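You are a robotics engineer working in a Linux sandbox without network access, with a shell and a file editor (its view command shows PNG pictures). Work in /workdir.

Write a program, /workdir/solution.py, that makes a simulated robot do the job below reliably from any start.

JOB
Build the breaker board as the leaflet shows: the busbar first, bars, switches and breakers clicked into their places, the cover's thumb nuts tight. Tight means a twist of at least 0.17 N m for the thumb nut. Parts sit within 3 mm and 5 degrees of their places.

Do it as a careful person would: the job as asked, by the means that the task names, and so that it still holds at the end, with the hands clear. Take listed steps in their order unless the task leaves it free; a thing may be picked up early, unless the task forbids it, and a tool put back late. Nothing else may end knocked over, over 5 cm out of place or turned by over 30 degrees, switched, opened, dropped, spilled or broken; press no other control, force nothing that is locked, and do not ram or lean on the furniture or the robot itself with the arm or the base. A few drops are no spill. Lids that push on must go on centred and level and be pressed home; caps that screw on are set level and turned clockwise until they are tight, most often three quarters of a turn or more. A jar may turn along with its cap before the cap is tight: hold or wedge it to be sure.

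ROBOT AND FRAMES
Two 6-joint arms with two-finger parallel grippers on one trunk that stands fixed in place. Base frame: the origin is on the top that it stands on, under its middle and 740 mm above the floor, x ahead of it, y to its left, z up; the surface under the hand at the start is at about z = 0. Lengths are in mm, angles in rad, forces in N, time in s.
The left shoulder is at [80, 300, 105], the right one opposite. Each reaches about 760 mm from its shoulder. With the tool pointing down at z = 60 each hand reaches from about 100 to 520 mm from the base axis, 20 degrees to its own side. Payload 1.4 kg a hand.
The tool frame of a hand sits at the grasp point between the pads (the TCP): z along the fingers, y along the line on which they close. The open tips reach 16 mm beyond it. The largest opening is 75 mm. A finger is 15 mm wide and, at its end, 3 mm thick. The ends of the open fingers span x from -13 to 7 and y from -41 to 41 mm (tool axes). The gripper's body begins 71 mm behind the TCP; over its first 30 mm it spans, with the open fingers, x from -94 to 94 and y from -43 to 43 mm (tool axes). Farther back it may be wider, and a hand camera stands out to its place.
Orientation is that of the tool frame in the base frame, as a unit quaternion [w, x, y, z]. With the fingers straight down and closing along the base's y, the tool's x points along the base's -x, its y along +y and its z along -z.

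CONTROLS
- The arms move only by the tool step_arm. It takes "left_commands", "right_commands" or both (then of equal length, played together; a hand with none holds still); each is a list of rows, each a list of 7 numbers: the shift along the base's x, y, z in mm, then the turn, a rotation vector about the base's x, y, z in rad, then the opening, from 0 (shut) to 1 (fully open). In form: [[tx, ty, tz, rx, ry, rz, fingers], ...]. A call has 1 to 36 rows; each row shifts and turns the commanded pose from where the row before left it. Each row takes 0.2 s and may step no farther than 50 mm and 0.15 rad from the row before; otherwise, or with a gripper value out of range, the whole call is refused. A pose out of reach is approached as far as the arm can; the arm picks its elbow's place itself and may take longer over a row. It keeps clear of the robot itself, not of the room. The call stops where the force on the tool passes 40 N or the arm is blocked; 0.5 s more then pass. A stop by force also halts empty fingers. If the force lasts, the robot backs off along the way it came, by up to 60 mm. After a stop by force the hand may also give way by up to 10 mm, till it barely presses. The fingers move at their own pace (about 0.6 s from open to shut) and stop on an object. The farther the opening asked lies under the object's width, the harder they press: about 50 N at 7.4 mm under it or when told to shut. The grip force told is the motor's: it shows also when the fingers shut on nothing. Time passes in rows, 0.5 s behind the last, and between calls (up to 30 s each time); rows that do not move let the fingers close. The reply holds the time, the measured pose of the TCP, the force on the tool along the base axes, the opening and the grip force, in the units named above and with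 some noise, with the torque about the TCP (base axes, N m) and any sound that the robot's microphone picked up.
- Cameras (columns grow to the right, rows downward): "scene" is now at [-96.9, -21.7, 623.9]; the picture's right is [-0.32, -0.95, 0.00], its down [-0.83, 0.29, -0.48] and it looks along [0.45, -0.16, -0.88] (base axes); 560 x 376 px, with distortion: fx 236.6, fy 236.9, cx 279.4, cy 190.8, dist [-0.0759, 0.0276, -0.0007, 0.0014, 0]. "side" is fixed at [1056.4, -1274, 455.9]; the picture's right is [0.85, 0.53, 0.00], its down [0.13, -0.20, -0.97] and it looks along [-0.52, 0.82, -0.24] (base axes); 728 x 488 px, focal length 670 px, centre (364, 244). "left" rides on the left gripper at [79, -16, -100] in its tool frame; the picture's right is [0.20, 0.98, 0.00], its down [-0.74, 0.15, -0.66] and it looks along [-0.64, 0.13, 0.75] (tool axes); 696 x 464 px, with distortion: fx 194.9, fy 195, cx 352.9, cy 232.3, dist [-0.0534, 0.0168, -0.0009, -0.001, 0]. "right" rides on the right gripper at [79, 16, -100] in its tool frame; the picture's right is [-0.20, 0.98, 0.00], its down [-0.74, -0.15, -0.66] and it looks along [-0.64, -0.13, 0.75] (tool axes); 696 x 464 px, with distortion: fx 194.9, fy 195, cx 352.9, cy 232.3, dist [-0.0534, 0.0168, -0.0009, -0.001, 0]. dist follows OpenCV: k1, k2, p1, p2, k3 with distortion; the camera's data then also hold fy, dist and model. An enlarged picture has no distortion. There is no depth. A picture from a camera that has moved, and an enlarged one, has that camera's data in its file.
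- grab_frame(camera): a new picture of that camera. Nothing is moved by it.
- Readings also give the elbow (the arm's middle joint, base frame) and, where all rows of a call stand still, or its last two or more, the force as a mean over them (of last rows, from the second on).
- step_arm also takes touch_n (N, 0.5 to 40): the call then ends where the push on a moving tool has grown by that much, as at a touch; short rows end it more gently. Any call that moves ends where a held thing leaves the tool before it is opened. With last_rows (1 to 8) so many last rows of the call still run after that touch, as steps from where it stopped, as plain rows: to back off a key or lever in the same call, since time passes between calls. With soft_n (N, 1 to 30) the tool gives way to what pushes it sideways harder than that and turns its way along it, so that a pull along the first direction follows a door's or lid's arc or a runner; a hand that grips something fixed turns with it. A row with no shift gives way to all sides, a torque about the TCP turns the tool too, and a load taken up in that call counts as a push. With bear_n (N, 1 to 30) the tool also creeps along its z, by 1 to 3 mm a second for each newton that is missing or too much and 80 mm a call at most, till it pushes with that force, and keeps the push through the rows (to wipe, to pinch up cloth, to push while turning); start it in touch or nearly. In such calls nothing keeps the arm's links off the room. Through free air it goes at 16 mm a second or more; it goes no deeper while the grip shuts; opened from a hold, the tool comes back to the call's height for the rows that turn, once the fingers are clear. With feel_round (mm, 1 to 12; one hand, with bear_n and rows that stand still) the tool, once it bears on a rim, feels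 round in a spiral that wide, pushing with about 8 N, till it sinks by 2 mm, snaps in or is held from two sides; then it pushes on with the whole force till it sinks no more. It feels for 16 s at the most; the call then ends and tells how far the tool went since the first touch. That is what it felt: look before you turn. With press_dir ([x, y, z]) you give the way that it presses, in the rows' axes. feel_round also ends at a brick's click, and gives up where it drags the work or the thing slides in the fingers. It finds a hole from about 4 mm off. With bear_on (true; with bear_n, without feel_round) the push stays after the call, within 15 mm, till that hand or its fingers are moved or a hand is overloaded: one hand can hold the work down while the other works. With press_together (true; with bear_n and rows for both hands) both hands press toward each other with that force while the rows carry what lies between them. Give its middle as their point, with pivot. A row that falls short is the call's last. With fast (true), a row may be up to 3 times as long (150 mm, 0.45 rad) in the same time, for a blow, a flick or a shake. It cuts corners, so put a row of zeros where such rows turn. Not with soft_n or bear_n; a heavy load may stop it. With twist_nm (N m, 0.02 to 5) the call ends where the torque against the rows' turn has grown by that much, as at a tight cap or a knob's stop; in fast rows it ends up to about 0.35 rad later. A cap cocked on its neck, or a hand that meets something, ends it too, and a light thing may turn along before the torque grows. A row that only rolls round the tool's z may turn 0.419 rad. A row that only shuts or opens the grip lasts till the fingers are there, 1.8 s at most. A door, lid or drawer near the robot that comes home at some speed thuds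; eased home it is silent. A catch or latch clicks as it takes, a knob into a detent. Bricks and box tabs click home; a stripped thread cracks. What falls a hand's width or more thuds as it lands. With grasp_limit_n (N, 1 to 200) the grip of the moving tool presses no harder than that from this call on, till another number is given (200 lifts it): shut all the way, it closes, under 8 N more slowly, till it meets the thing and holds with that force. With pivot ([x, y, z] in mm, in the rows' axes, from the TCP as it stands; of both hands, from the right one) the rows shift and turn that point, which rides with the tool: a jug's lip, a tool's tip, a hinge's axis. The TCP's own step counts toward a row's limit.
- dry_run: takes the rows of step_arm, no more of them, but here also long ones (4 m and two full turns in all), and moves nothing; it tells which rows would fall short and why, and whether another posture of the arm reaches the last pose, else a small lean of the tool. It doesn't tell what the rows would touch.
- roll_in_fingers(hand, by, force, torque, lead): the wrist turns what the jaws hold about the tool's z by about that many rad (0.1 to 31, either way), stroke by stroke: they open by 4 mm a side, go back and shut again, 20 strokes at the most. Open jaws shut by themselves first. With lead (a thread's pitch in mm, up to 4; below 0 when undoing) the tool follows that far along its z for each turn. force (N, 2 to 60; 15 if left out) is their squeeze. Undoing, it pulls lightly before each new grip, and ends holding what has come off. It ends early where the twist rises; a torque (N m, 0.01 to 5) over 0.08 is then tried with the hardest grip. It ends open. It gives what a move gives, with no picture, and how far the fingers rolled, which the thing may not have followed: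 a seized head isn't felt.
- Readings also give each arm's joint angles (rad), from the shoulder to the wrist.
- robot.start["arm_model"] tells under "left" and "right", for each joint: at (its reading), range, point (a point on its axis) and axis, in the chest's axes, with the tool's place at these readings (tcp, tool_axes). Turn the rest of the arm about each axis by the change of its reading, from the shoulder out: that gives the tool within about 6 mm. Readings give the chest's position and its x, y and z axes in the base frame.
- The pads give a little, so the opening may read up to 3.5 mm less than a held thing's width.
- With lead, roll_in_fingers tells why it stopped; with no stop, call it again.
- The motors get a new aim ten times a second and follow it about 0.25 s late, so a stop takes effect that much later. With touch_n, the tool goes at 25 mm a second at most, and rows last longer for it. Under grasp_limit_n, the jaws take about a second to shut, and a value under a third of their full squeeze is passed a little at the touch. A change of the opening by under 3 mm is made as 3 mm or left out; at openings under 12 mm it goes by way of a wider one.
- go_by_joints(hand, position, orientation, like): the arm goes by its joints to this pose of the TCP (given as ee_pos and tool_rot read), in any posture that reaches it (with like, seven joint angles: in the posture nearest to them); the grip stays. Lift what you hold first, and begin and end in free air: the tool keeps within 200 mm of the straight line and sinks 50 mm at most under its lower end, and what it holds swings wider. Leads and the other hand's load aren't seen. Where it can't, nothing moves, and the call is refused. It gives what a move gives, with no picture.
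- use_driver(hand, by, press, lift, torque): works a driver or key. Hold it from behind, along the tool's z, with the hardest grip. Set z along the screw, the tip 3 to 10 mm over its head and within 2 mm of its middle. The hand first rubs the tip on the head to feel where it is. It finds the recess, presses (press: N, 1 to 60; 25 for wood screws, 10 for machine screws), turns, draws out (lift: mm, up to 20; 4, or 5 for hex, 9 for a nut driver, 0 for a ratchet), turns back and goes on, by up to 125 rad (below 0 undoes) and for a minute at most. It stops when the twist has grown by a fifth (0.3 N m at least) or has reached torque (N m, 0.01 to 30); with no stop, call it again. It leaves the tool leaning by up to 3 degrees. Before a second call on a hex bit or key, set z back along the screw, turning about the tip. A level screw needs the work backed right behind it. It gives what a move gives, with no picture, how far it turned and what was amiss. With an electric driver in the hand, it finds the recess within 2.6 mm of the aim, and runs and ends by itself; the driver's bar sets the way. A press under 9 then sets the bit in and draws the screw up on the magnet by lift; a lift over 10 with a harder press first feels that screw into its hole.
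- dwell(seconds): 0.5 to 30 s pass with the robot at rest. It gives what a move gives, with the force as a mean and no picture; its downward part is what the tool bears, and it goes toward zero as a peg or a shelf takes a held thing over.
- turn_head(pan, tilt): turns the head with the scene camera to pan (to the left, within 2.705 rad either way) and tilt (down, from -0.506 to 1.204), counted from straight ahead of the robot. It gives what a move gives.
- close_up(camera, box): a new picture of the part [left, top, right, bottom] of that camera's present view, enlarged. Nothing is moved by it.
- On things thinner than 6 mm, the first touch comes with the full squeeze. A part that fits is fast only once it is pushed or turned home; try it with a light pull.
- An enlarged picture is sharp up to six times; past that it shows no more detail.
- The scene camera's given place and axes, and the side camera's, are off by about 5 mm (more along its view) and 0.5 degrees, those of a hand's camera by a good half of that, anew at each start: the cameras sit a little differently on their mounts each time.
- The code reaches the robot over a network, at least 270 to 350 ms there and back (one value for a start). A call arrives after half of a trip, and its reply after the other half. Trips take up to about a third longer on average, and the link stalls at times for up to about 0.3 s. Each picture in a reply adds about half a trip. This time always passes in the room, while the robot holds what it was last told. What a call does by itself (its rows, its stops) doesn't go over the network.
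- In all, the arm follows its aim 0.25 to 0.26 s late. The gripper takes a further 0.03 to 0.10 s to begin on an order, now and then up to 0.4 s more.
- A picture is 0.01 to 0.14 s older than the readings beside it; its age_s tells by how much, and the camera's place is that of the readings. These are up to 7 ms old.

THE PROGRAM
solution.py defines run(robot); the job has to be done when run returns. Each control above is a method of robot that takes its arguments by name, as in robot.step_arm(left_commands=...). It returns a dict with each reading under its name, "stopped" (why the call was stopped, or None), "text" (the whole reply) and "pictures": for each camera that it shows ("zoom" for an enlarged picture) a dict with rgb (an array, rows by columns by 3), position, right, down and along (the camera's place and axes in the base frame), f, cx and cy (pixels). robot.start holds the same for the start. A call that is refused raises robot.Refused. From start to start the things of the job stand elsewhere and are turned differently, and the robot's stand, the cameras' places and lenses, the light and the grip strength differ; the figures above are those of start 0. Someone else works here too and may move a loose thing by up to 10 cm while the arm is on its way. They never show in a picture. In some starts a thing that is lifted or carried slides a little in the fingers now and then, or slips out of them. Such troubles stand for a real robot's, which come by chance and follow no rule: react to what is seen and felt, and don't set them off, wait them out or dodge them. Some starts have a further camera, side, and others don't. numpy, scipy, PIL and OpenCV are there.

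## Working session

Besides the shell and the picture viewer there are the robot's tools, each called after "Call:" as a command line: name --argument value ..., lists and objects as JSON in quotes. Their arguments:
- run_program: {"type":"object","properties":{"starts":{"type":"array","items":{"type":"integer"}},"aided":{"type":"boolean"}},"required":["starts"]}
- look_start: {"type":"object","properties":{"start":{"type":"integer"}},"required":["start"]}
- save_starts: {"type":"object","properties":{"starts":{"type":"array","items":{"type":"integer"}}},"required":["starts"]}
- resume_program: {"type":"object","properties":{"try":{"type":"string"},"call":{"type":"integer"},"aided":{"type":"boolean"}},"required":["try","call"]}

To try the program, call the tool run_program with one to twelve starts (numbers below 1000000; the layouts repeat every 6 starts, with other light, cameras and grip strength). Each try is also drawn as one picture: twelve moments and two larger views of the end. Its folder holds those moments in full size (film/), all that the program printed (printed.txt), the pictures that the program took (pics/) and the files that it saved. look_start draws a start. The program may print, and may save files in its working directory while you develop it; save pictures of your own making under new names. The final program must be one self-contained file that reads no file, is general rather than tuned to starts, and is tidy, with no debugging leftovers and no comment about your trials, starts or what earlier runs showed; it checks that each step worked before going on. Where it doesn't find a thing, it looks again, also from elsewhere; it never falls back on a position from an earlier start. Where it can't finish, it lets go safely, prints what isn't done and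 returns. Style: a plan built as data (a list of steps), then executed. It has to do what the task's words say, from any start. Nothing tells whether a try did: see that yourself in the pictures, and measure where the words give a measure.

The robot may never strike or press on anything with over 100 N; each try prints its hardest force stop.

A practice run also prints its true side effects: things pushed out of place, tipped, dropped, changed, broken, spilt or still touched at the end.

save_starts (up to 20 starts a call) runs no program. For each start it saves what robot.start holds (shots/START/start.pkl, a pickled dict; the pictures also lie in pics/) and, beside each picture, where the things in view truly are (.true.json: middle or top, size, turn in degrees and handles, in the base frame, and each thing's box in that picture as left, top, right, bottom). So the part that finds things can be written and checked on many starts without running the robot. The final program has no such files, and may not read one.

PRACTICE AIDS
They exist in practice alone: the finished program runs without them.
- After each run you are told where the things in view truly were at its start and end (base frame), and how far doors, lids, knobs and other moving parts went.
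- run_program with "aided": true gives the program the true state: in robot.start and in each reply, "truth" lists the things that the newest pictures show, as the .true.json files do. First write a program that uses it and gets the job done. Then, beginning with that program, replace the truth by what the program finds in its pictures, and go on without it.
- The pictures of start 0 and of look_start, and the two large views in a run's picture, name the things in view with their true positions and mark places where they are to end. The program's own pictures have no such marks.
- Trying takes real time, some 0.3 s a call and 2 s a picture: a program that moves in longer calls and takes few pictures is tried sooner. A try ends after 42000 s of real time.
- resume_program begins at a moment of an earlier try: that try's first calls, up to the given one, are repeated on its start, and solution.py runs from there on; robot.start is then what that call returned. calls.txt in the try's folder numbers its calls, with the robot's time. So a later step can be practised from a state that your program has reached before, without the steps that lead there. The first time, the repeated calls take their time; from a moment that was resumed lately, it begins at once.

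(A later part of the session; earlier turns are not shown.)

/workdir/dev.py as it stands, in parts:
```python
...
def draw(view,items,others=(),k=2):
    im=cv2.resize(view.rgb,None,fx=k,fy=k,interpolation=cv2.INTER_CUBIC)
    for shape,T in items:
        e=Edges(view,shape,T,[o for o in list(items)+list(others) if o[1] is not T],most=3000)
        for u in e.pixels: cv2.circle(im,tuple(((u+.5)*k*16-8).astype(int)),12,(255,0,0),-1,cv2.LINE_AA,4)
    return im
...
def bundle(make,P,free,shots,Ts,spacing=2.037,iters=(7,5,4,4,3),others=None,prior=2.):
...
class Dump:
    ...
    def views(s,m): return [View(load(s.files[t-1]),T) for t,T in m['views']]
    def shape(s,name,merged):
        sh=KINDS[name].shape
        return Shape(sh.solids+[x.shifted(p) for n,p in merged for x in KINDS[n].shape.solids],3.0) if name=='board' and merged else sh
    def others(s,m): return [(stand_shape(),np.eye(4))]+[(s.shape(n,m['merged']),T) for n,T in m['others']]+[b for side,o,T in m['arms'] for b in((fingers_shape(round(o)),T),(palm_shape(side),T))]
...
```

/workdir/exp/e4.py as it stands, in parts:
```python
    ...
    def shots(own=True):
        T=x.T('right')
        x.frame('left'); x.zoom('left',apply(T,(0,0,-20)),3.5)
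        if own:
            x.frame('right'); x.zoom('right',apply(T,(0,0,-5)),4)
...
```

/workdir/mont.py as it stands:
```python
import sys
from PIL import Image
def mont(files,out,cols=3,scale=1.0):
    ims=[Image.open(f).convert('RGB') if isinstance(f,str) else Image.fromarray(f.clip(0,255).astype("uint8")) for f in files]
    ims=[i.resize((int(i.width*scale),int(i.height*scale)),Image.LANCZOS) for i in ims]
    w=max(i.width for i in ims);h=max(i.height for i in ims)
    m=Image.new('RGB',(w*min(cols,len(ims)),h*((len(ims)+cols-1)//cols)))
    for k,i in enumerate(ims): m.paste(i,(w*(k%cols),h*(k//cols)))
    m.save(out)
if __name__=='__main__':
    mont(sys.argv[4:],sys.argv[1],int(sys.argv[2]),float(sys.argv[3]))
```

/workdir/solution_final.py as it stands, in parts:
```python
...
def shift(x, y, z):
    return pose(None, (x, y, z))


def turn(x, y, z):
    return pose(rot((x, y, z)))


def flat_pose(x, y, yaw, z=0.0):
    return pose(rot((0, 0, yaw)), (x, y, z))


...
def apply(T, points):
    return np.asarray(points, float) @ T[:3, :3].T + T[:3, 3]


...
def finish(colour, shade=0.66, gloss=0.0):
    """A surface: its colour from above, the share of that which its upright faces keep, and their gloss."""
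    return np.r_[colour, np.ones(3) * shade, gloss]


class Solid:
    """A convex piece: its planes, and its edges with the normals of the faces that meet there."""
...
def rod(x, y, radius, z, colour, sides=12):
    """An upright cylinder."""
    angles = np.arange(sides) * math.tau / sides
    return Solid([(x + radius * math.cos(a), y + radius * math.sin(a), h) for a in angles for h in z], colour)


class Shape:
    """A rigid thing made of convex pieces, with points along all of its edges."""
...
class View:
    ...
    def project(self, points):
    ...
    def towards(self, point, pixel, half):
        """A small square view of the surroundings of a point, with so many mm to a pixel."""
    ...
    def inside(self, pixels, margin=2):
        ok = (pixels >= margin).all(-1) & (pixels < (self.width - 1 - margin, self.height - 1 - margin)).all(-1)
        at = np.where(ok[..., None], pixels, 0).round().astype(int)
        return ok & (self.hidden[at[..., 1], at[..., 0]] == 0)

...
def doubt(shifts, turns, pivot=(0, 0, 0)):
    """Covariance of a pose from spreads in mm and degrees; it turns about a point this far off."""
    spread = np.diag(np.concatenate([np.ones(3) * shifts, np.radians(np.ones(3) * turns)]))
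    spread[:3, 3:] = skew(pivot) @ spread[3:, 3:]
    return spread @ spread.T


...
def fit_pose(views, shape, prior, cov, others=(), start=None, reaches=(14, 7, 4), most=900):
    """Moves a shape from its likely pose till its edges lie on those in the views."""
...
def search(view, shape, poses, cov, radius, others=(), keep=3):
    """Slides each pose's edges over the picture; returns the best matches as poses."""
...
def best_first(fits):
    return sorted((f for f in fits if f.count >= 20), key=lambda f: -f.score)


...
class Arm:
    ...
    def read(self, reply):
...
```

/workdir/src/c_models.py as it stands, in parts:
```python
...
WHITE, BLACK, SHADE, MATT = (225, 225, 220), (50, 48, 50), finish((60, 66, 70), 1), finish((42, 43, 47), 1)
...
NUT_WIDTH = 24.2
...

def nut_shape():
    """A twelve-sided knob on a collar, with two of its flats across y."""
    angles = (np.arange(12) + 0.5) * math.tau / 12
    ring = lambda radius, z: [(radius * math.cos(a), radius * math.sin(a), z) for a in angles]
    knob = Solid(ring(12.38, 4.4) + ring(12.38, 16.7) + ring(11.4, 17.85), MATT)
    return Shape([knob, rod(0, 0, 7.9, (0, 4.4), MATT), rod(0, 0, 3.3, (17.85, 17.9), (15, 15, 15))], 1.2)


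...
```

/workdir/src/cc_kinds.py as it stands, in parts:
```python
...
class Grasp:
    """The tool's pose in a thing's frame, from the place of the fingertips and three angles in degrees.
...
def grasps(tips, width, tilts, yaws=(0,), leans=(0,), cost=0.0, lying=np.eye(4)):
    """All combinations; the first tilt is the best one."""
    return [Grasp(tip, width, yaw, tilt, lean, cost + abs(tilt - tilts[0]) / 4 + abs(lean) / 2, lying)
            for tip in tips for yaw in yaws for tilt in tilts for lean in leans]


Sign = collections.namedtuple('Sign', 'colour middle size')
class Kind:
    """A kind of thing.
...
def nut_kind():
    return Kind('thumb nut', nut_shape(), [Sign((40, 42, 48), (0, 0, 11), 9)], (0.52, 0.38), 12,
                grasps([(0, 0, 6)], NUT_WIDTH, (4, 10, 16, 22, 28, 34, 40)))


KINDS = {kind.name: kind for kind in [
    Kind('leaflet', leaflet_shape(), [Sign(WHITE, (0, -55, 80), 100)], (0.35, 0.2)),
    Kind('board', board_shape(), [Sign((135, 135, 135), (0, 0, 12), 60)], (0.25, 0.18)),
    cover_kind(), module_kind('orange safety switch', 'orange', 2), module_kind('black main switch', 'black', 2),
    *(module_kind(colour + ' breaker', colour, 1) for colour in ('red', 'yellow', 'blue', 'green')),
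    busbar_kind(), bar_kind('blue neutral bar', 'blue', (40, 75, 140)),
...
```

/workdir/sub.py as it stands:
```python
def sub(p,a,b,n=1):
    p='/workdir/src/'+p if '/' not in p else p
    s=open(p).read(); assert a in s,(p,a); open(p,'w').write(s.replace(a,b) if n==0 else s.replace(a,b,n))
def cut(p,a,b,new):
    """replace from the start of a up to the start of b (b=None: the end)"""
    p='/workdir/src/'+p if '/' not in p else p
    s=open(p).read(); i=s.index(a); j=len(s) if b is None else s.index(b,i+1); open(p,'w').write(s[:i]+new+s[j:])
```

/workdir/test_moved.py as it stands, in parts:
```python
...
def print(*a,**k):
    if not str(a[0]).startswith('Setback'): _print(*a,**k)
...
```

```bash
cd /workdir && cat src/b_shape.py src/d_view.py; sed -n 1,30p src/c_models.py
```

```text
# ---------------------------------------------------------------- shapes

TABLE = (100, 121, 140)
SHEEN = 100.0                                       # the grey that a glossy face takes on when seen nearly edge on


def finish(colour, shade=0.66, gloss=0.0):
    """A surface: its colour from above, the share of that which its upright faces keep, and their gloss."""
    return np.r_[colour, np.ones(3) * shade, gloss]


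class Solid:
    """A convex piece: its planes, and its edges with the normals of the faces that meet there."""

    def __init__(self, corners, colour, bevel=0.0):
        self.corners, self.bevel = np.array(corners, float), bevel
        self.colour = finish(colour) if len(colour) == 3 else colour
        self.span = None
        hull = ConvexHull(self.corners)
        _, first = np.unique(hull.equations.round(4) + 0.0, axis=0, return_index=True)
        self.planes = hull.equations[first]
        self.edges = {}
        for i, face in enumerate(hull.simplices):
            for k, j in enumerate(hull.neighbors[i]):
                n1, n2 = hull.equations[i, :3], hull.equations[j, :3]
                if n1 @ n2 < 0.9999:
                    self.edges[tuple(sorted(np.delete(face, k)))] = (n1, n2)

    def shifted(self, by):
        other = Solid(self.corners + by, self.colour, self.bevel)
        other.span = None if self.span is None else self.span + by
        return other

    def edge_points(self, spacing):
        """Rows of point, direction, the two normals and the bevel."""
        rows = []
        for (i, j), (n1, n2) in sorted(self.edges.items()):
            a, b = self.corners[i], self.corners[j]
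            length = np.linalg.norm(b - a)
            if length > 1.2:
                count = max(1, round(length / spacing))
                rest = [*(b - a) / length, *n1, *n2, self.bevel]
                rows += [[*(a + (b - a) * (k + 0.5) / count), *rest] for k in range(count)]
        return rows


def box(x, y, z, colour, bevel=0.0):
    """A block by its spans along x, y and z; a single number is a half width."""
    spans = [(-s, s) if np.isscalar(s) else sorted(s) for s in (x, y, z)]
    solid = Solid([(a, b, c) for a in spans[0] for b in spans[1] for c in spans[2]], colour, bevel)
    solid.span = np.array(spans, float).T
    return solid


def rod(x, y, radius, z, colour, sides=12):
    """An upright cylinder."""
    angles = np.arange(sides) * math.tau / sides
    return Solid([(x + radius * math.cos(a), y + radius * math.sin(a), h) for a in angles for h in z], colour)


class Shape:
    """A rigid thing made of convex pieces, with points along all of its edges."""

    def __init__(self, solids, spacing):
        self.solids, boxes = solids, [s for s in solids if s.span is not None]
        self.spacing = spacing
        self.hulls = [s for s in solids if s.span is None]
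        self.boxes = np.array([s.span for s in boxes]).reshape(-1, 2, 3)
        self.colours = np.array([s.colour for s in boxes + self.hulls], float)
        self.edges = np.array([row for s in solids for row in s.edge_points(spacing)])
        corners = np.concatenate([s.corners for s in solids])
        points = np.concatenate([corners, self.edges[:, :3]])
        self.skin = points[np.unique((points / 4).round(), axis=0, return_index=True)[1]]
        self.low, self.high = corners.min(0), corners.max(0)
        self.middle = (self.low + self.high) / 2
        self.radius = np.linalg.norm(self.high - self.low) / 2

    def outline(self, eye):
        """Sharp corners, seen points and directions of the edges that face an eye at this place."""
        p, along, n1, n2, bevel = np.split(self.edges, [3, 6, 9, 12], axis=1)
        f1, f2 = (((eye - p) * n).sum(1, keepdims=True) for n in (n1, n2))
        out = np.where((f1 > 0) & (f2 > 0), n1 + n2, np.abs(f2) * n1 + np.abs(f1) * n2)
        out /= np.linalg.norm(out, axis=1, keepdims=True) + 1e-9
        facing = ((f1 > 0) | (f2 > 0))[:, 0]
        return p[facing], (p + bevel * (out - n1 - n2))[facing], along[facing]

    def cast(self, eye, rays):
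        """For each ray: how far it goes, and the colour and the normal that it meets."""
        rays = np.where(np.abs(rays) < 1e-9, 1e-9, rays)
        reach, which = np.full(len(rays), np.inf), np.zeros(len(rays), int)
        normal, rows = np.zeros((len(rays), 3)), np.arange(len(rays))
        if len(self.boxes):
            a, b = ((self.boxes[None, :, k] - eye) / rays[:, None] for k in (0, 1))
            entry = np.minimum(a, b)
            near, far = entry.max(2), np.maximum(a, b).min(2)
            near[(near > far) | (near < 0)] = np.inf
            which = near.argmin(1)
            reach = near[rows, which]
            face = entry[rows, which].argmax(1)
            normal[rows, face] = -np.sign(rays[rows, face])
        for k, hull in enumerate(self.hulls):
            rate = rays @ hull.planes[:, :3].T + 1e-12
            cross = -(hull.planes[:, :3] @ eye + hull.planes[:, 3]) / rate
            entry = np.where(rate < 0, cross, -np.inf)
            near, far = entry.max(1), np.where(rate > 0, cross, np.inf).min(1)
            hit = (near > 0) & (near < far) & (near < reach)
            reach[hit], which[hit] = near[hit], len(self.boxes) + k
            normal[hit] = hull.planes[entry[hit].argmax(1), :3]
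        return reach, self.colours[which], normal

    def distance(self, points):
        """Roughly how far points of its own frame are from the shape; below 0 inside."""
        least = np.full(len(points), np.inf)
        if len(self.boxes):
            out = np.maximum(self.boxes[None, :, 0] - points[:, None], points[:, None] - self.boxes[None, :, 1])
            least = (np.linalg.norm(np.maximum(out, 0), axis=2) + np.minimum(out.max(2), 0)).min(1)
        for hull in self.hulls:
            least = np.minimum(least, (points @ hull.planes[:, :3].T + hull.planes[:, 3]).max(1))
        return least


def cast(bodies, eye, rays):
    """Distance, shaded colour, normal and body (-1: the table) that each ray meets."""
    reach = np.full(len(rays), 5000.0)
    colour = np.tile(finish(TABLE), (len(rays), 1))
    normal = np.tile(vec(0, 0, 1), (len(rays), 1))
    owner = np.full(len(rays), -1)
    for k, (shape, T) in enumerate(bodies):
        to_middle = apply(T, shape.middle) - eye
        near = np.flatnonzero(to_middle @ to_middle - (rays @ to_middle) ** 2 < shape.radius ** 2)
        if len(near):
            t, c, n = shape.cast(apply(inv(T), eye), rays[near] @ T[:3, :3])
            hit = t < reach[near]
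            i = near[hit]
            reach[i], colour[i], normal[i], owner[i] = t[hit], c[hit], n[hit] @ T[:3, :3].T, k
    upright = 1 - np.maximum(normal[:, 2:], 0)
    sheen = np.minimum(1, colour[:, 6:] * (1 - np.abs((normal * rays).sum(1, keepdims=True))) ** 5) * upright
    shaded = colour[:, :3] * (1 - (1 - colour[:, 3:6]) * upright)
    return reach, shaded + sheen * (SHEEN - shaded), normal, owner


def in_sight(points, eye, bodies):
    """Which of the points the bodies do not hide."""
    far = np.linalg.norm(points - eye, axis=1)
    return cast(bodies, eye, (points - eye) / far[:, None])[0] > far - 1


def height_of(shape, T):
    return apply(T, shape.skin)[:, 2].min()


def separation(a, A, b, B, enough):
    """The least distance between two posed shapes; anything over 'enough' is as good."""
    if np.linalg.norm(apply(A, a.middle) - apply(B, b.middle)) > a.radius + b.radius + enough:
        return enough
    for one, other, T in ((a, b, inv(B) @ A), (b, a, inv(A) @ B)):
        points = apply(T, one.skin)
        near = ((points > other.low - enough) & (points < other.high + enough)).all(1)
        if near.any():
            enough = min(enough, other.distance(points[near]).min())
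    return enough


# ---------------------------------------------------------------- pictures

class View:
    """A picture with its camera; the pose T may be a better one than the camera tells."""

    def __init__(self, picture, T=None):
        self.rgb = picture['rgb']
        self.height, self.width = self.rgb.shape[:2]
        self.focal = vec(picture['f'], picture.get('fy', picture['f']))
        self.centre = vec(picture['cx'], picture['cy']) - 0.5
        self.dist = np.array(picture.get('dist', np.zeros(5)), float)
        u, _, vt = np.linalg.svd(np.array([picture[k] for k in ('right', 'down', 'along')]).T)
        self.told = pose(u @ vt, picture['position'])
        self.T = self.told if T is None else T
        self.smooth = cv2.GaussianBlur(self.rgb.astype(np.float32), (0, 0), 0.7)
        self.hidden = np.zeros((self.height, self.width), np.uint8)

    def project(self, points):
        p = apply(inv(self.T), points)
        z = np.maximum(p[..., 2], 1e-3)
        x, y = p[..., 0] / z, p[..., 1] / z
        if self.dist.any():
            k1, k2, p1, p2, k3 = self.dist
            r2 = np.minimum(x * x + y * y, 6.0)
            radial = 1 + r2 * (k1 + r2 * (k2 + r2 * k3))
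            x, y = (x * radial + 2 * p1 * x * y + p2 * (r2 + 2 * x * x),
                    y * radial + 2 * p2 * x * y + p1 * (r2 + 2 * y * y))
        return np.stack([x, y], -1) * self.focal + self.centre

    def towards(self, point, pixel, half):
        """A small square view of the surroundings of a point, with so many mm to a pixel."""
        eye = self.T[:3, 3]
        far, along = np.linalg.norm(point - eye), unit(point - eye)
        right = unit(np.cross(self.T[:3, 1], along))
        axes = np.array([right, np.cross(along, right), along])
        across = (np.mgrid[-half:half, -half:half][::-1].transpose(1, 2, 0) + 0.5) * pixel
        pixels = self.project(point + across @ axes[:2])
        coarser = np.linalg.norm(pixels[half, half + 1] - pixels[half, half])
        source = cv2.GaussianBlur(self.rgb, (0, 0), 0.4 * coarser) if coarser > 1.3 else self.rgb
        view = View({'rgb': self.sample(pixels, source), 'f': far / pixel, 'cx': half, 'cy': half,
                     'position': eye, **dict(zip(('right', 'down', 'along'), axes))})
        view.hidden = (~self.inside(pixels)).astype(np.uint8)
        return view

    def even_out(self, places):
        """Scales the colours so that the table, which shows at most of these places, has its usual one."""
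        pixels = self.project(places)
        gain = TABLE / np.median(self.sample(pixels[self.inside(pixels)][None])[0], axis=0)
        self.rgb, self.smooth = ((image * gain).astype(np.float32) for image in (self.rgb, self.smooth))

    def inside(self, pixels, margin=2):
        ok = (pixels >= margin).all(-1) & (pixels < (self.width - 1 - margin, self.height - 1 - margin)).all(-1)
        at = np.where(ok[..., None], pixels, 0).round().astype(int)
        return ok & (self.hidden[at[..., 1], at[..., 0]] == 0)

    def sample(self, pixels, image=None):
        at = pixels.astype(np.float32)
        return cv2.remap(self.smooth if image is None else image, at[..., 0], at[..., 1],
                         cv2.INTER_LINEAR, borderMode=cv2.BORDER_REPLICATE)


class Edges:
    """The edges of one body that a view should show, with the colours expected on both sides."""

    def __init__(self, view, shape, T, others=(), most=900):
        eye = view.T[:3, 3]
        corners, local, along = shape.outline(apply(inv(T), eye))
        index = np.flatnonzero(view.inside(view.project(apply(T, local))))
        stride = len(index) // (3 * most) + 1
        index = index[::stride]
        points, along = apply(T, local[index]), along[index] @ T[:3, :3].T
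        sight = apply(T, corners[index]) - eye
        far = np.linalg.norm(sight, axis=1)
        across = np.cross(sight / far[:, None], along)
        slant = np.linalg.norm(across, axis=1)
        across /= slant[:, None] + 1e-9
        spread = np.maximum(0.6, far / view.focal[0])
        colours, own, clear = [], [], []
        for sign in (-1, 1):
            rays = sight + across * (sign * spread)[:, None]
            rays /= np.linalg.norm(rays, axis=1, keepdims=True)
            reach, colour, normal, owner = cast([(shape, T), *others], eye, rays)
            off_face = np.abs(((rays * reach[:, None] - sight) * normal).sum(1))
            own.append((owner == 0) & (off_face < 0.5 + spread) & (np.abs(reach - far) < 1 + 15 * spread))
            clear.append(own[-1] | (reach > far - 1 - 3 * spread))
            colours.append(colour)
        seen = (own[0] | own[1]) & clear[0] & clear[1] & (slant > 0.25)
        c0, c1 = colours
        step = (c1 - c0) / (c1 + c0 + 60).mean(1, keepdims=True)
        contrast = np.linalg.norm(step, axis=1)
        keep = np.flatnonzero(seen & (contrast > 0.07))
        stride, keep = stride * (len(keep) // most + 1), keep[::len(keep) // most + 1]
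        self.view, self.index, self.local = view, index[keep], local[index[keep]]
        self.sides = np.stack([c0[keep], c1[keep]], 1)
        self.step = step[keep] / contrast[keep, None]
        self.pixels = view.project(points[keep])
        tangent = view.project(points[keep] + 0.1 * along[keep]) - self.pixels
        length = np.linalg.norm(tangent, axis=1)
        stretch = length / 0.1 * shape.spacing * stride
        self.weight = np.minimum(1.0, contrast[keep] / 0.25) * np.minimum(1.0, stretch / 3)
        self.normal = tangent[:, ::-1] * (1, -1) / length[:, None]
        sideways = ((view.project(points[keep] + 0.1 * across[keep]) - self.pixels) * self.normal).sum(1)
        self.normal *= np.sign(sideways)[:, None]
        self.scale = np.abs(sideways) / 0.1

    def __len__(self):
        return len(self.local)

    def candidates(self, reach, count=4):
        """Across each edge, the offsets (pixels) and merits of the likeliest steps in colour."""
        offsets = np.arange(-reach - 3, reach + 4, dtype=float)
        line = self.pixels[:, None] + offsets[None, :, None] * self.normal[:, None]
        tangent = self.normal[:, None, ::-1] * (1, -1)
        profile = sum(self.view.sample(line + k * tangent) for k in (-1.5, 0, 1.5)) / 3
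        slope = ((profile[:, 2:] - profile[:, :-2]) * self.step[:, None]).sum(2)
        left, mid, right = slope[:, 1:-3], slope[:, 2:-2], slope[:, 3:-1]
        before, after = profile[:, 1:-5], profile[:, 5:-1]
        strength = np.maximum(mid, 0) / ((before + after).mean(2) + 40)
        merit = strength ** 2 / (strength ** 2 + 0.05 ** 2)
        merit *= np.exp(-0.5 * (tint_gap(before, self.sides[:, :1]) + tint_gap(after, self.sides[:, 1:])) / 0.35 ** 2)
        merit *= (mid > left) & (mid >= right) & self.view.inside(line[:, 3:-3])
        place = offsets[3:-3] + 0.5 * (left - right) / np.minimum(left - 2 * mid + right, -1e-6)
        best = np.argsort(-merit, axis=1)[:, :count]
        merit = np.take_along_axis(merit, best, 1)
        return np.where(merit > 0, np.take_along_axis(place, best, 1), 0), merit

    def jacobian(self, T, about):
        """Pixels across each edge for a shift, and for a turn about a point (base axes)."""
        points = apply(T, self.local)
        here = self.view.project(points)
        rate = np.stack([((self.view.project(points + d) - here) * self.normal).sum(1) / 0.01
                         for d in 0.01 * np.eye(3)], 1)
        return np.hstack([rate, np.cross(points - about, rate)])

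    def offset(self, T):
        return ((self.view.project(apply(T, self.local)) - self.pixels) * self.normal).sum(1)


def tint(colours):
    logs = np.log(colours + 25.0)
    return logs - logs.mean(-1, keepdims=True)


def tint_gap(a, b):
    return ((tint(a) - tint(b)) ** 2).sum(-1)


def colour_gap(a, b):
    return tint_gap(a, b) + 0.15 * np.log((a.mean(-1) + 25) / (b.mean(-1) + 25)) ** 2


def likeness(colours, colour):
    """From 0 to 1, how well colours of an evened view match this one."""
    lighter = np.log((colours.mean(-1) + 25) / (np.mean(colour) + 25))
    return np.exp(-0.5 * (tint_gap(colours, vec(*colour)) / 0.2 ** 2 + (lighter / 0.3) ** 2))


def skew(v):
    return np.array([[0, -v[2], v[1]], [v[2], 0, -v[0]], [-v[1], v[0], 0]])


def doubt(shifts, turns, pivot=(0, 0, 0)):
    """Covariance of a pose from spreads in mm and degrees; it turns about a point this far off."""
    spread = np.diag(np.concatenate([np.ones(3) * shifts, np.radians(np.ones(3) * turns)]))
    spread[:3, 3:] = skew(pivot) @ spread[3:, 3:]
    return spread @ spread.T


class Fit:
    def __init__(self, T, cov, score, count):
        self.T, self.cov, self.score, self.count = T, cov, score, count


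def fit_pose(views, shape, prior, cov, others=(), start=None, reaches=(14, 7, 4), most=900):
    """Moves a shape from its likely pose till its edges lie on those in the views."""
    T = prior if start is None else start
    stiff = np.linalg.inv(cov)
    total, score, count = stiff, 0.0, 0
    for reach in reaches:
        sets = [e for e in (Edges(v, shape, T, others, most) for v in views) if len(e) > 3]
        if not sets:
            return Fit(T, cov, 0.0, 0)
        found = [e.candidates(reach) for e in sets]
        place, merit = (np.concatenate([f[k] for f in found]) for k in (0, 1))
        weight = np.concatenate([e.weight for e in sets])
        floor = np.concatenate([np.hypot(0.45, 0.15 * e.scale) for e in sets])
        J = np.concatenate([e.jacobian(T, T[:3, 3]) for e in sets])
        for width in np.geomspace(reach / 2, reach / 6, 6):
            sigma = np.maximum(width, floor)
            miss = place - np.concatenate([e.offset(T) for e in sets])[:, None]
            like = merit * np.exp(-0.5 * (miss / sigma[:, None]) ** 2)
            share = like / (like.sum(1, keepdims=True) + 0.1)
            w = weight * 0.15 / np.maximum(0.5 * sigma, floor) ** 2
            total = stiff + J.T @ (J * (w * share.sum(1))[:, None])
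            pull = J.T @ (w * (share * miss).sum(1)) + stiff @ np.concatenate(gap(T, prior))
            step = np.linalg.solve(total, pull)
            T = moved(T, step[:3], step[3:])
        close = merit * np.exp(-0.5 * (miss / (2 * floor[:, None])) ** 2)
        score, count = float(close.max(1) @ weight / weight.sum()), len(weight)
    return Fit(T, np.linalg.inv(total), score, count)


def search(view, shape, poses, cov, radius, others=(), keep=3):
    """Slides each pose's edges over the picture; returns the best matches as poses."""
    blur = cv2.GaussianBlur(view.smooth, (0, 0), 1.3)
    level = blur.mean(2, keepdims=True) * 2 + 40
    gx, gy = (cv2.Sobel(blur, cv2.CV_32F, a, 1 - a, scale=0.25) / level for a in (1, 0))
    tints = tint(view.smooth).astype(np.float32)
    steps = np.arange(-radius, radius + 1, 2.0)
    slides = np.stack(np.meshgrid(steps, steps), -1).reshape(-1, 2)
    matches = []
    for T in poses:
        e = Edges(view, shape, T, others, 160)
        if len(e) < 10:
            continue
        at, normal = e.pixels[:, None] + slides, e.normal[:, None]
        slope = view.sample(at, gx) * normal[..., :1] + view.sample(at, gy) * normal[..., 1:]
        strength = np.maximum((slope * e.step[:, None]).sum(2), 0)
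        wrong = sum(((view.sample(at + k * normal, tints) - tint(e.sides[:, None, i])) ** 2).sum(2)
                    for i, k in enumerate((-2.5, 2.5)))
        merit = strength / (strength + 0.04) * np.exp(-0.5 * wrong / 0.35 ** 2)
        scores = (e.weight @ merit / e.weight.sum()).reshape(len(steps), -1).astype(np.float32)
        peaks = np.flatnonzero(scores == cv2.dilate(scores, np.ones((5, 5))))
        for i in peaks[np.argsort(-scores.flat[peaks])[:keep]]:
            matches.append((scores.flat[i], T, e, slides[i]))
    results = []
    for _, T, e, slide in sorted(matches, key=lambda m: -m[0])[:keep]:
        J = e.jacobian(T, T[:3, 3])
        step = np.linalg.solve(J.T @ J / 20 + np.linalg.inv(cov), J.T @ (e.normal @ slide) / 20)
        results.append(moved(T, step[:3], step[3:]))
    return results


def stitched(tiles):
    """One view from enlarged pictures that share their camera's place and axes, evened out in brightness."""
    views = [View(tile) for tile in tiles]
    focal = max(v.focal[0] for v in views)
    ends = np.array([(corner - v.centre) / v.focal * focal for v in views for corner in ((0, 0), (v.width, v.height))])
    centre, (width, height) = -ends.min(0), np.ptp(ends, axis=0).astype(int)
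    whole = np.full((height, width, 3), np.nan, np.float32)
    for v in views:
        k = focal / v.focal
        part = cv2.warpAffine(v.rgb.astype(np.float32), np.c_[np.diag(k), centre - k * v.centre], (width, height),
                              borderValue=(np.nan,) * 3)
        ratios = (whole + 1) / (part + 1)
        shared = np.isfinite(ratios).all(2)
        whole = np.where(np.isnan(whole), part * (np.median(ratios[shared], 0) if shared.any() else 1), whole)
    view = View({**tiles[0], 'rgb': np.nan_to_num(whole), 'f': focal, 'fy': focal,
                 'cx': centre[0] + 0.5, 'cy': centre[1] + 0.5})
    view.hidden = cv2.dilate(np.isnan(whole[..., 0]).astype(np.uint8), np.ones((7, 7)))
    return view


# ---------------------------------------------------------------- the kit and the robot, in mm

GREY, DARK, STEEL, SLOT = (170, 170, 165), (85, 85, 90), (135, 135, 130), (60, 60, 60)
WHITE, BLACK, SHADE, MATT = (225, 225, 220), (50, 48, 50), finish((60, 66, 70), 1), finish((42, 43, 47), 1)
BRASS, SCREW = finish((175, 140, 60), 0.35), finish((200, 200, 205), 0.5)
COPPER = finish((228, 120, 50), (0.62, 0.4, 0.25))
PAINT = {'black': BLACK, 'orange': (228, 125, 55), 'red': (200, 55, 55),
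         'yellow': (230, 195, 45), 'blue': (50, 100, 195), 'green': (55, 150, 80)}
PITCH, SCREW_PITCH = 18.0, 9.42
POST = vec(102, 62)
FINGERTIP = 16.0
NUT_WIDTH = 24.2


def board_shape():
    """x runs along the rail, y towards the holders of the bars, z up from the table."""
    solids = [box(116, 81, (0, 4.3), GREY), box(94, 17, (28.8, 30.2), STEEL), box(91.7, 14.4, (4, 28.8), GREY, 2)]
    for k in range(10):
        x = (k - 4.5) * PITCH
        solids.append(box((x - 5.45, x + 5.45), 2.45, (30.2, 30.25), SLOT))
    for a in (-1, 1):
        x = a * 48
        solids += [box((a * 116.1, a * 113), 81, (0, 22.1), GREY, 1), box(116, (a * 81, a * 77.9), (0, 22.1), GREY, 1),
                   box((a * 116, a * 138), 11.8, (0, 3), GREY), box((a * 90.7, a * 94.2), 17, (30, 41.7), DARK, 0.6),
                   box((x - 41.4, x + 41.4), (54.5, 73.5), (4, 18), DARK, 0.6),
                   box((a * 88.7, a * 91.7), (-43.4, -29.4), (4, 14), DARK, 0.6),
                   rod(*a * POST, 5.7, (4, 73), WHITE), rod(*a * POST, 3.1, (73, 87), GREY)]
        for b in (-1, 1):
```

```bash
cd /workdir && cat > n1.py <<'EOF'
exec(open('dev.py').read())
D=Dump('057_start303')
ms=[m for m in D.matches if m['name']=='thumb nut']
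for m in ms: print(m['n'], m['fit'] and (m['fit'][0][:3,3], round(m['fit'][1],2)))
def make(P):
    angles=(np.arange(12)+0.5)*math.tau/12
    ring=lambda r,z:[(r*math.cos(a),r*math.sin(a),z) for a in angles]
    C=finish((90,90,95),0.4)
    return [Solid(ring(P['rc'],P['z1'])+ring(P['R'],P['z2'])+ring(P['R'],P['z3'])+ring(P['rt'],P['H']),C),Solid(ring(P['rc'],0)+ring(P['rc'],P['z1']),C),
            Solid(ring(P['h0'],-0.05)+ring(P['h0'],0),(5,5,5)),Solid(ring(P['h1'],P['H'])+ring(P['h1'],P['H']+.05),(5,5,5))]
P=dict(rc=7.9,z1=4,R=12.38,z2=6.5,z3=16.7,rt=11.4,H=18,h0=3.3,h1=2.7)
ims=[]
for m in ms:
    if m['n'] in (14,17,30): 
        vs=D.views(m); T=m['fit'][0]; v=vs[-1]
        flip=T@shift(0,0,18)@turn(math.pi,0,0)
        near=v.towards(apply(T,(0,0,9)),0.1,200)
        near.rgb=np.clip(near.rgb*2.0,0,255).astype('u1')
        ims+= [near.rgb.copy()]
        f=fit_pose([v],Shape(make(P),1.),flip,doubt(2,(1,1,10)),reaches=(7,4,3)); print(f.score)
        ims+= [draw(near,[(Shape(make(P),.7),f.T)],k=1)]
mont(ims,'/tmp/m.png',4)
EOF
python3 n1.py
```

```text
14 (array([ 347.83, -291.72,   -2.39]), 0.67)
17 (array([ 347.24, -291.55,   -0.72]), 0.69)
22 (array([ 350.33, -293.02,   23.97]), 0.64)
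25 (array([ 296.41, -126.57,  102.65]), 0.62)
28 (array([ 299.7 , -125.12,   93.91]), 0.64)
33 (array([ 298.86, -124.29,   91.68]), 0.64)
38 (array([ 297.31, -125.39,   75.34]), 0.61)
0.6687955268079435
0.27783805416678203
```

View /tmp/m.png

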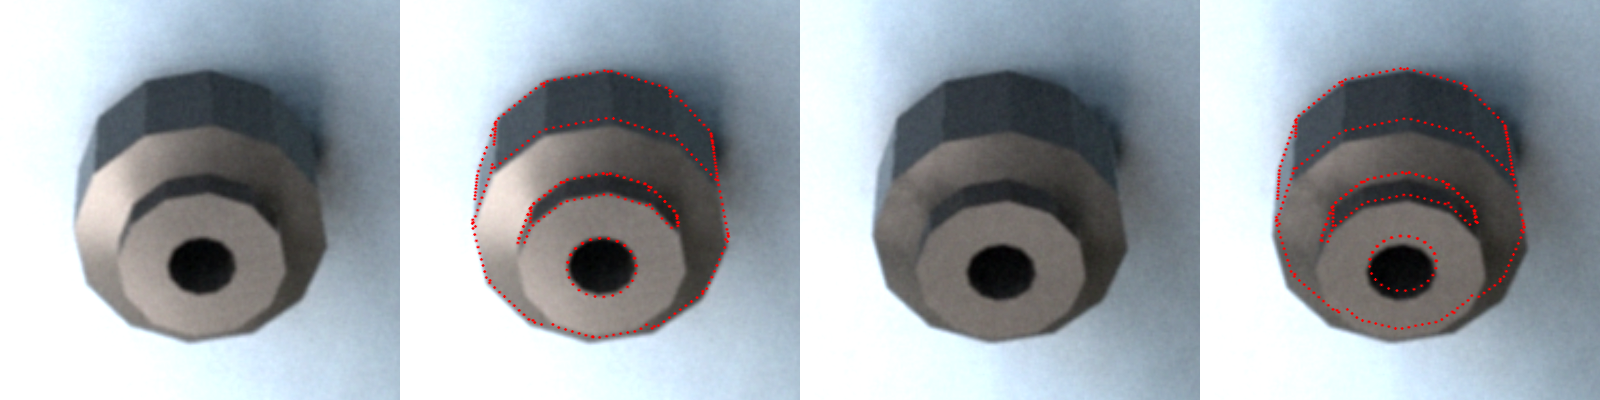

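```bash
cd /workdir && cat > n2.py <<'EOF'
exec(open('dev.py').read())
def make(P):
    angles=(np.arange(12)+0.5)*math.tau/12
    ring=lambda r,z:[(r*math.cos(a),r*math.sin(a),z) for a in angles]
    C=finish((90,90,95),0.4)
    return [Solid(ring(P['rc'],P['z1'])+ring(P['R'],P['z2'])+ring(P['R'],P['z3'])+ring(P['rt'],P['H']),C),Solid(ring(P['rc'],0)+ring(P['rc'],P['z1']),C),
            Solid(ring(P['h0'],-0.05)+ring(P['h0'],0),(5,5,5)),Solid(ring(P['h1'],P['H'])+ring(P['h1'],P['H']+.05),(5,5,5))]
P=dict(rc=7.9,z1=4,R=12.4,z2=5.5,z3=16.7,rt=11.6,H=18,h0=3.2,h1=2.7)
D=Dump('057_start303'); shots=[];Ts=[];oth=[]
S=Shape(make(P),1.)
def add(D,m,flip):
    v=D.views(m)[-1]; T=m['fit'][0]@(shift(0,0,18)@turn(math.pi,0,0) if flip else np.eye(4))
    o=D.others(m)
    f=best_first(fit_pose([v],S,T@shift(0,0,z)@turn(0,0,a),doubt(3,(1,1,10)),o,reaches=(7,4,3)) for a in (0,.17,.35) for z in (-1,0,1))[0]
    print(round(f.score,2),end=' ')
    if f.score>.5: shots.append([v]);Ts.append(f.T);oth.append(o)
for m in D.matches:
    if m['name']=='thumb nut' and m['n'] in (14,17): add(D,m,True)
for run in ['047_start112','047_start113','047_start114','047_start115','043_start84','043_start85']:
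    D=Dump(run)
    for m in [m for m in D.matches if m['name']=='thumb nut' and m['fit'] and m['prior'][2,3]<3 and len(m['views'])>1][:2]: add(D,m,False)
P,Ts=bundle(make,P,['rc','z1','z2','z3','rt','H','h0','h1'],shots,Ts,spacing=.737,others=oth)
ims=[]
for (v,),T in list(zip(shots,Ts))[:8]:
    near=v.towards(apply(T,(0,0,9)),0.11,160); near.rgb=np.clip(near.rgb*2.0,0,255).astype('u1')
    ims.append(draw(near,[(Shape(make(P),1.2),T)],k=1))
mont(ims,'/tmp/m.png',4)
EOF
python3 n2.py
```

```text
0.78 0.75 0.73 0.74 0.72 0.73 0.69 0.65 0.66 0.65 0.69 0.63 0.66 0.66 rc=8.02(0.05) z1=3.70(0.16) z2=4.85(0.09) z3=16.47(0.12) rt=11.76(0.03) H=17.72(0.11) h0=3.21(0.06) h1=3.29(0.03)
scores [0.82 0.77 0.76 0.75 0.75 0.76 0.73 0.71 0.74 0.72 0.73 0.7  0.73 0.72]
```

View /tmp/m.png

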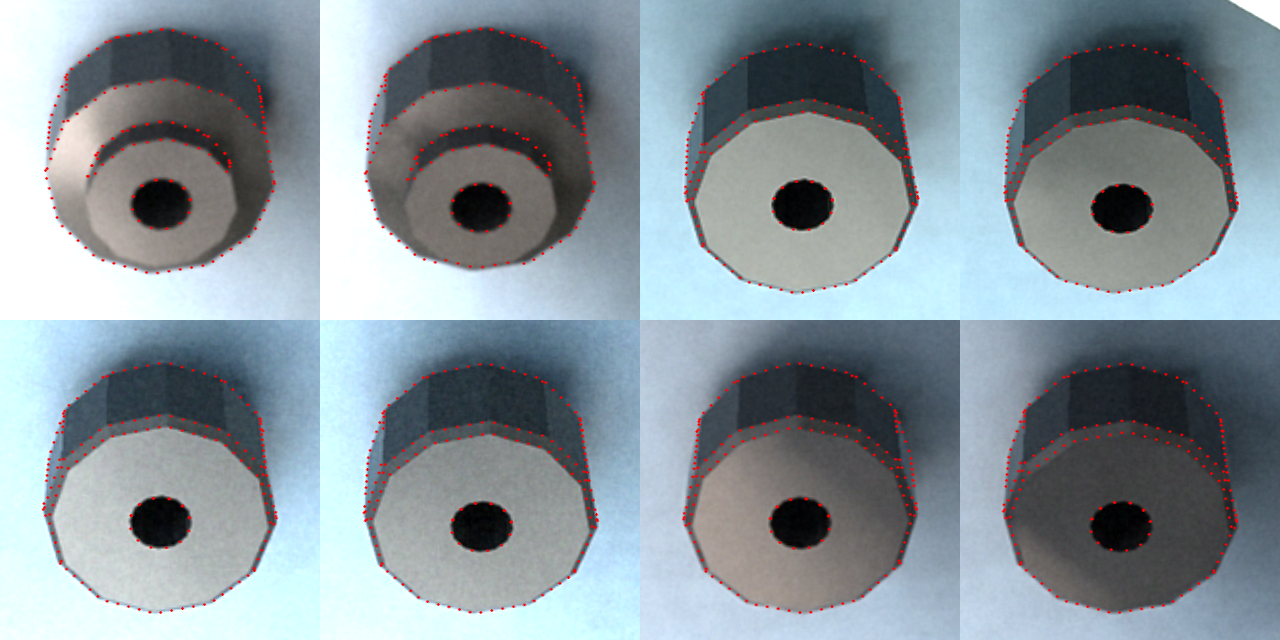

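```bash
cd /workdir && cp -r src /tmp/src_before && PYTHONPATH=. python3 - <<'EOF'
from sub import sub
sub('src/c_models.py','''def nut_shape():
    """A twelve-sided knob on a collar, with two of its flats across y."""
    angles = (np.arange(12) + 0.5) * math.tau / 12
    ring = lambda radius, z: [(radius * math.cos(a), radius * math.sin(a), z) for a in angles]
    knob = Solid(ring(12.38, 4.4) + ring(12.38, 16.7) + ring(11.4, 17.85), MATT)
    return Shape([knob, rod(0, 0, 7.9, (0, 4.4), MATT), rod(0, 0, 3.3, (17.85, 17.9), (15, 15, 15))], 1.2)
''','''def nut_shape(colour):
    """A twelve-sided knob on a collar, with two of its flats across y."""
    angles = (np.arange(12) + 0.5) * math.tau / 12
    ring = lambda radius, z: [(radius * math.cos(a), radius * math.sin(a), z) for a in angles]
    knob = Solid(ring(8, 3.7) + ring(12.38, 4.7) + ring(12.38, 16.7) + ring(11.6, 17.85), colour)
    hole = [rod(0, 0, 3.3, z, (15, 15, 15)) for z in ((-0.05, 0), (17.85, 17.9))]
    return Shape([knob, Solid(ring(8, 0) + ring(8, 3.7), colour), *hole], 1.2)
''')
sub('src/cc_kinds.py','''    return Kind('thumb nut', nut_shape(), [Sign((40, 42, 48), (0, 0, 11), 9)], (0.52, 0.38), 12,
                grasps([(0, 0, 6)], NUT_WIDTH, (4, 10, 16, 22, 28, 34, 40)))''','''    """Lying on its edge, its side or its top, it is rolled back between the jaws, a quarter turn at a time."""
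    rolling = [Grasp((0, 3 * way * math.sin(math.radians(tilt)), 10.7 - 3 * math.cos(math.radians(tilt))),
                     NUT_WIDTH, 90 * way, tilt, 0, 6)
               for way in (1, -1) for tilt in (15, 25, 35, 45, 52, 58, 140, 146, -15, -25, -35, -42, -48, -134, -140)]
    return Kind('thumb nut', nut_shape(MATT), [Sign((40, 42, 48), (0, 0, 11), 9)], (0.52, 0.38), 12,
                grasps([(0, 0, 6)], NUT_WIDTH, (4, 10, 16, 22, 28, 34, 40)), rolling, [(0.54, 0), (1, 0), (2, 0)])''')
EOF
cat > n3.py <<'EOF'
exec(open('dev.py').read())
import sys,time
K=KINDS['thumb nut']; LIT=nut_shape(finish((90,90,95),0.4))
def rest_fits(view, kind, shape, middle, others):
    cov=doubt((10,10,2),(1,1,8)); near=view.towards(middle,0.4,100); out=[]
    for rest in kind.rests:
        yaws=np.arange(0,math.tau/(kind.folds if abs(rest[2,2])>0.9 else 1)-0.1,math.radians(10))
        poses=[flat_pose(*middle[:2],yaw)@rest for yaw in yaws]
        rough=[fit_pose([near],shape,T,cov,others,reaches=(5,3),most=300).T for T in search(near,shape,poses,cov,40,others,4)]
        fine=best_first(fit_pose([view],shape,T,cov,others,reaches=(7,4,3),most=500) for T in rough)
        out.append(fine[0] if fine else None)
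    return out
if __name__=='__main__':
  for run in sys.argv[1:]:
    for d in sorted(glob.glob(f'runs/{run}*/dump.pkl')):
        name=d.split('/')[1]; D=Dump(name)
        for m in [m for m in D.matches if m['name']=='thumb nut' and m['prior'][2,3]<19 and len(m['views'])>1]:
            v=D.views(m)[-1]
            if not v.inside(v.project(m['prior'][:3,3][None]),60)[0]: continue
            t=time.time(); fs=rest_fits(v,K,LIT,apply(m['prior'],K.shape.middle),D.others(m))
            print(name,m['n'],np.array([f.score if f else 0 for f in fs]),round(time.time()-t,1))
EOF
python3 n3.py 057 047 043
```

```text
057_start303 14 [0.55 0.44 0.38 0.8 ] 3.2
057_start303 17 [0.55 0.4  0.37 0.77] 2.9
047_start112 1115 [0.79 0.34 0.34 0.49] 3.1
047_start112 1120 [0.8  0.32 0.38 0.48] 3.1
047_start112 1376 [0.66 0.24 0.38 0.32] 3.6
047_start112 1379 [0.66 0.27 0.39 0.3 ] 3.4
047_start113 909 [0.79 0.44 0.34 0.51] 3.2
047_start113 912 [0.8  0.41 0.38 0.49] 3.2
047_start113 1141 [0.74 0.36 0.47 0.51] 3.4
047_start113 1148 [0.74 0.35 0.45 0.48] 3.5
047_start114 936 [0.76 0.41 0.33 0.5 ] 3.5
047_start114 939 [0.73 0.33 0.33 0.5 ] 3.3
047_start114 1200 [0.68 0.32 0.41 0.33] 3.5
047_start114 1205 [0.67 0.3  0.42 0.39] 3.6
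047_start115 993 [0.73 0.38 0.45 0.35] 3.5
047_start115 998 [0.73 0.35 0.42 0.46] 3.5
047_start115 1247 [0.73 0.34 0.45 0.48] 3.7
047_start115 1250 [0.73 0.33 0.4  0.37] 3.6
043_start84 1274 [0.76 0.4  0.35 0.52] 3.3
043_start84 1277 [0.71 0.35 0.35 0.48] 3.5
043_start84 1394 [0.66 0.33 0.43 0.42] 4.3
043_start84 1397 [0.68 0.31 0.42 0.4 ] 3.8
043_start85 1359 [0.74 0.33 0.45 0.49] 3.7
043_start85 1368 [0.73 0.32 0.4  0.46] 4.2
043_start85 1485 [0.72 0.37 0.43 0.48] 4.2
043_start85 1490 [0.71 0.32 0.39 0.44] 4.1
043_start86 1222 [0.79 0.39 0.36 0.5 ] 3.9
043_start86 1225 [0.78 0.33 0.36 0.48] 4.1
043_start86 1305 [0.73 0.36 0.52 0.54] 3.9
043_start86 1312 [0.74 0.36 0.47 0.53] 3.9
043_start87 1314 [0.8  0.38 0.35 0.49] 3.7
043_start87 1318 [0.82 0.33 0.36 0.5 ] 3.8
043_start87 1402 [0.76 0.36 0.42 0.46] 3.9
043_start87 1407 [0.75 0.34 0.4  0.43] 3.8
043_start88 1287 [0.81 0.38 0.36 0.53] 4.2
043_start88 1292 [0.81 0.36 0.39 0.53] 4.3
043_start88 1527 [0.7  0.28 0.39 0.35] 4.3
043_start88 1532 [0.72 0.3  0.41 0.34] 4.4
043_start89 1376 [0.79 0.35 0.34 0.51] 3.8
043_start89 1379 [0.8  0.35 0.35 0.5 ] 3.5
043_start89 1457 [0.75 0.37 0.48 0.5 ] 3.9
043_start89 1462 [0.74 0.34 0.44 0.49] 3.7
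```

```bash
cd /workdir && (python3 n3.py 040 041 042 048 > /tmp/n3.out 2>&1 &) ; sleep 5; grep -h "TROUBLE" runs/0[34]*/log.txt runs/05*/log.txt | sed 's/^\[[0-9]*\] //' | sed -E 's/(black main switch|orange safety switch|[a-z]+ breaker)/MODULE/' | sort | uniq -c | sort -rn; cat runs/04[69]*/printed.txt runs/055*/printed.txt | grep Setback | sort | uniq -c | sort -rn; cat test_fall2.py t12.py
```

```text
     64 TROUBLE practice: laid over
     29 TROUBLE a part has slipped out of the fingers
     22 TROUBLE the MODULE does not go in
     21 TROUBLE there is no free way
     21 TROUBLE the fingers missed the busbar
     17 TROUBLE no MODULE is in sight
     15 TROUBLE the cover cannot be grasped
     13 TROUBLE the fingers do not get round the MODULE
     10 TROUBLE no green earth bar is in sight
      9 TROUBLE the hand does not reach there
      8 TROUBLE the green earth bar cannot be brought within reach
      8 TROUBLE the board is not seen from the hand
      8 TROUBLE the blue neutral bar cannot be grasped
      7 TROUBLE the blue neutral bar is not where it was
      5 TROUBLE the arm was stopped on its way
      4 TROUBLE the green earth bar is not where it was
      4 TROUBLE the fingers do not get round the blue neutral bar
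      4 TROUBLE the MODULE is not where it was
      2 TROUBLE the thumb nut is not where it was
      2 TROUBLE the green earth bar does not sit well in the fingers
      2 TROUBLE the busbar does not sit in its place
      2 TROUBLE the MODULE stands the other way round
      1 TROUBLE the thumb nut does not go in
      1 TROUBLE the nut does not get tight
      1 TROUBLE the fingers missed the green earth bar
      1 TROUBLE the fingers missed the MODULE
      1 TROUBLE the fingers do not get round the green earth bar
      1 TROUBLE the busbar is not where it was
      1 TROUBLE the MODULE cannot be grasped
     15 Setback: a part has slipped out of the fingers.
     11 Setback: the nut does not get tight.
     11 Setback: no black main switch is in sight.
      5 Setback: no blue neutral bar is in sight.
      4 Setback: the hand does not reach there.
      3 Setback: the blue neutral bar is not where it was.
      1 Setback: the red breaker has not come up with the fingers.
      1 Setback: the green earth bar is not where it was.
      1 Setback: the green earth bar does not sit well in the fingers.
      1 Setback: the cover is not where it was.
      1 Setback: the board is not seen from the hand.
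      1 Setback: the arm was stopped on its way.
"""kinematic rehearsal of the recovery from a fallen part: python3 test_fall.py first last"""
exec(open('/workdir/dev.py').read())
import sys,time
LOG=[]
def log(*a): LOG.append(' '.join(map(str,a)))
def checkpoint(s): pass
def describe(o):
    G = o.grasp.T; return f'{o.arm.side} cost {o.cost:.1f} tip {apply(G,(0,0,16)).round()} tilt {np.degrees(np.arccos(-G[2,2])):.0f} w {o.grasp.width:.0f}'
FRICTION=FRICTION*0
def play(s,aims,grips=None,rest=1,free=True,**o):
    s.q=np.array(aims[-1]); s.stopped=False; s.force=np.zeros(3); s.lag=np.zeros(6)
    if grips: s.grip=grips[-1]
    s.opening=s.grip if s.grip>0 else CUR[0].width
    if s.held: s.held.T=s.tool()@s.held.in_hand
Arm.play=play; Arm.snap=lambda s,*a,**k:[None,None]; Arm.settle=lambda s,*a,**k:True; Arm.relax=lambda s:None
Arm.dip=lambda s,d,p=0:s.slide(moved(s.tool(),-(d-3)*UP))
World.sight=lambda *a,**k:True; World.sight_held=lambda *a,**k:True
way_round=lambda *a:1
CUR=[None]; _take=take
def take(w,t,o): CUR[0]=o.grasp; _take(w,t,o)
def install(w,arm,step,seat):
    arm.slide(seat@inv(arm.held.in_hand)); leave_on_board(arm,seat); let_go(arm,TIGHT_PLAY)
look=check_seat=press_home=look_round=lambda *a:None
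print=lambda *a,_p=print,**k: None if str(a[0]).startswith("Setback") else _p(*a,**k)
class R: Refused=KeyError
dumps={}; STEPS=eval(sys.argv[2])
def case(k):
    rng=np.random.default_rng(k); s=61+k%6+(k%6==5)*0; run=f'040_start{s}'
    if run not in dumps: dumps.clear(); dumps[run]=Dump(run)
    D=dumps[run]; i=int(rng.choice(STEPS)); n=int([l for l in open(D.dir+'/log.txt') if f'STEP {i} ' in l][0].split(']')[0][1:])
    w=D.world(n); w.robot=R; w.head=vec(-97,-22,624); w.mishaps=[]; w.blanks=[]; w.handled=set()
    for a in w.arms: a.q=a.home.copy(); a.lag=np.zeros(6)
    for t in w.loose: t.hemmed_in=False
    t=[t for t in w.loose if t.kind.name==PLAN[i].part]; t=t[int(rng.integers(len(t)))]
    while True:
        rest=t.kind.rests[rng.integers(1,len(t.kind.rests))]
        T=flat_pose(*(t.T[:2,3]+rng.normal(0,25,2)),rng.uniform(0,7))@rest
        if nearness(t.shape,T,w.bodies(t),5)>1 and w.elbow_room[int((T[1,3]+650)/10),int((T[0,3]+50)/10)]>20: break
    t.T=T; LOG.clear(); t0=time.time()
    w.loose=[x for x in w.loose if x is t or x.kind is not t.kind or True]
    steps=[j for j in range(i,14) if PLAN[j].part==PLAN[i].part]
    why=None
    for j in steps: why=why or persist(w,carry_out,PLAN[j])
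    why=why or persist(w,withdraw)
    tr=[l for l in LOG if l.startswith('TROUBLE')]
    print(k,'L',s%6,PLAN[i].part[:6],T[:2,3].round(),T[2,:3].round(),'moves',sum(l.startswith('MOVE') for l in LOG),'detours',[l.split()[1:] for l in LOG if 'detour' in l],'low spare',[l.split('spare')[1].split()[0] for l in LOG if 'spare' in l and float(l.split('spare')[1].split()[0])<-3][:4],'FAIL' if why else 'ok',dict(collections.Counter(l[8:] for l in tr)),f'{time.time()-t0:.0f}s',flush=True)
    return w
if __name__=='__main__':
    ks=eval(sys.argv[1])
    for k in sorted(ks,key=lambda k:k%6):
        case(k)
        if len(sys.argv)>3: print('\n'.join(re.sub(r'\s+',' ',l) for l in LOG if not l.startswith(('  at','  in h','  put'))))
import sys; W=float(sys.argv[1]); ks=eval(sys.argv[2]); steps=sys.argv[3]; sys.argv=['x','[]',steps]
src=open('/workdir/test_fall2.py').read().split("if __name__")[0].replace("rest=t.kind.rests[rng.integers(1,len(t.kind.rests))]","rest=t.kind.rests[1 if len(t.kind.rests)==2 else rng.choice(5,p=[.0,.42,.42,.08,.08])]")
exec(src)
_bp=best_place; ATTEMPTS=3
def best_place(w,t,h,r,n,worst): return _bp(w,t,h,r,n,worst if worst>100 else W)
for k in sorted(ks,key=lambda k:k%6):
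    case(k); print('   costs',[float(l.split('cost')[1].split()[0]) for l in LOG if l.startswith('MOVE')],flush=True)
```

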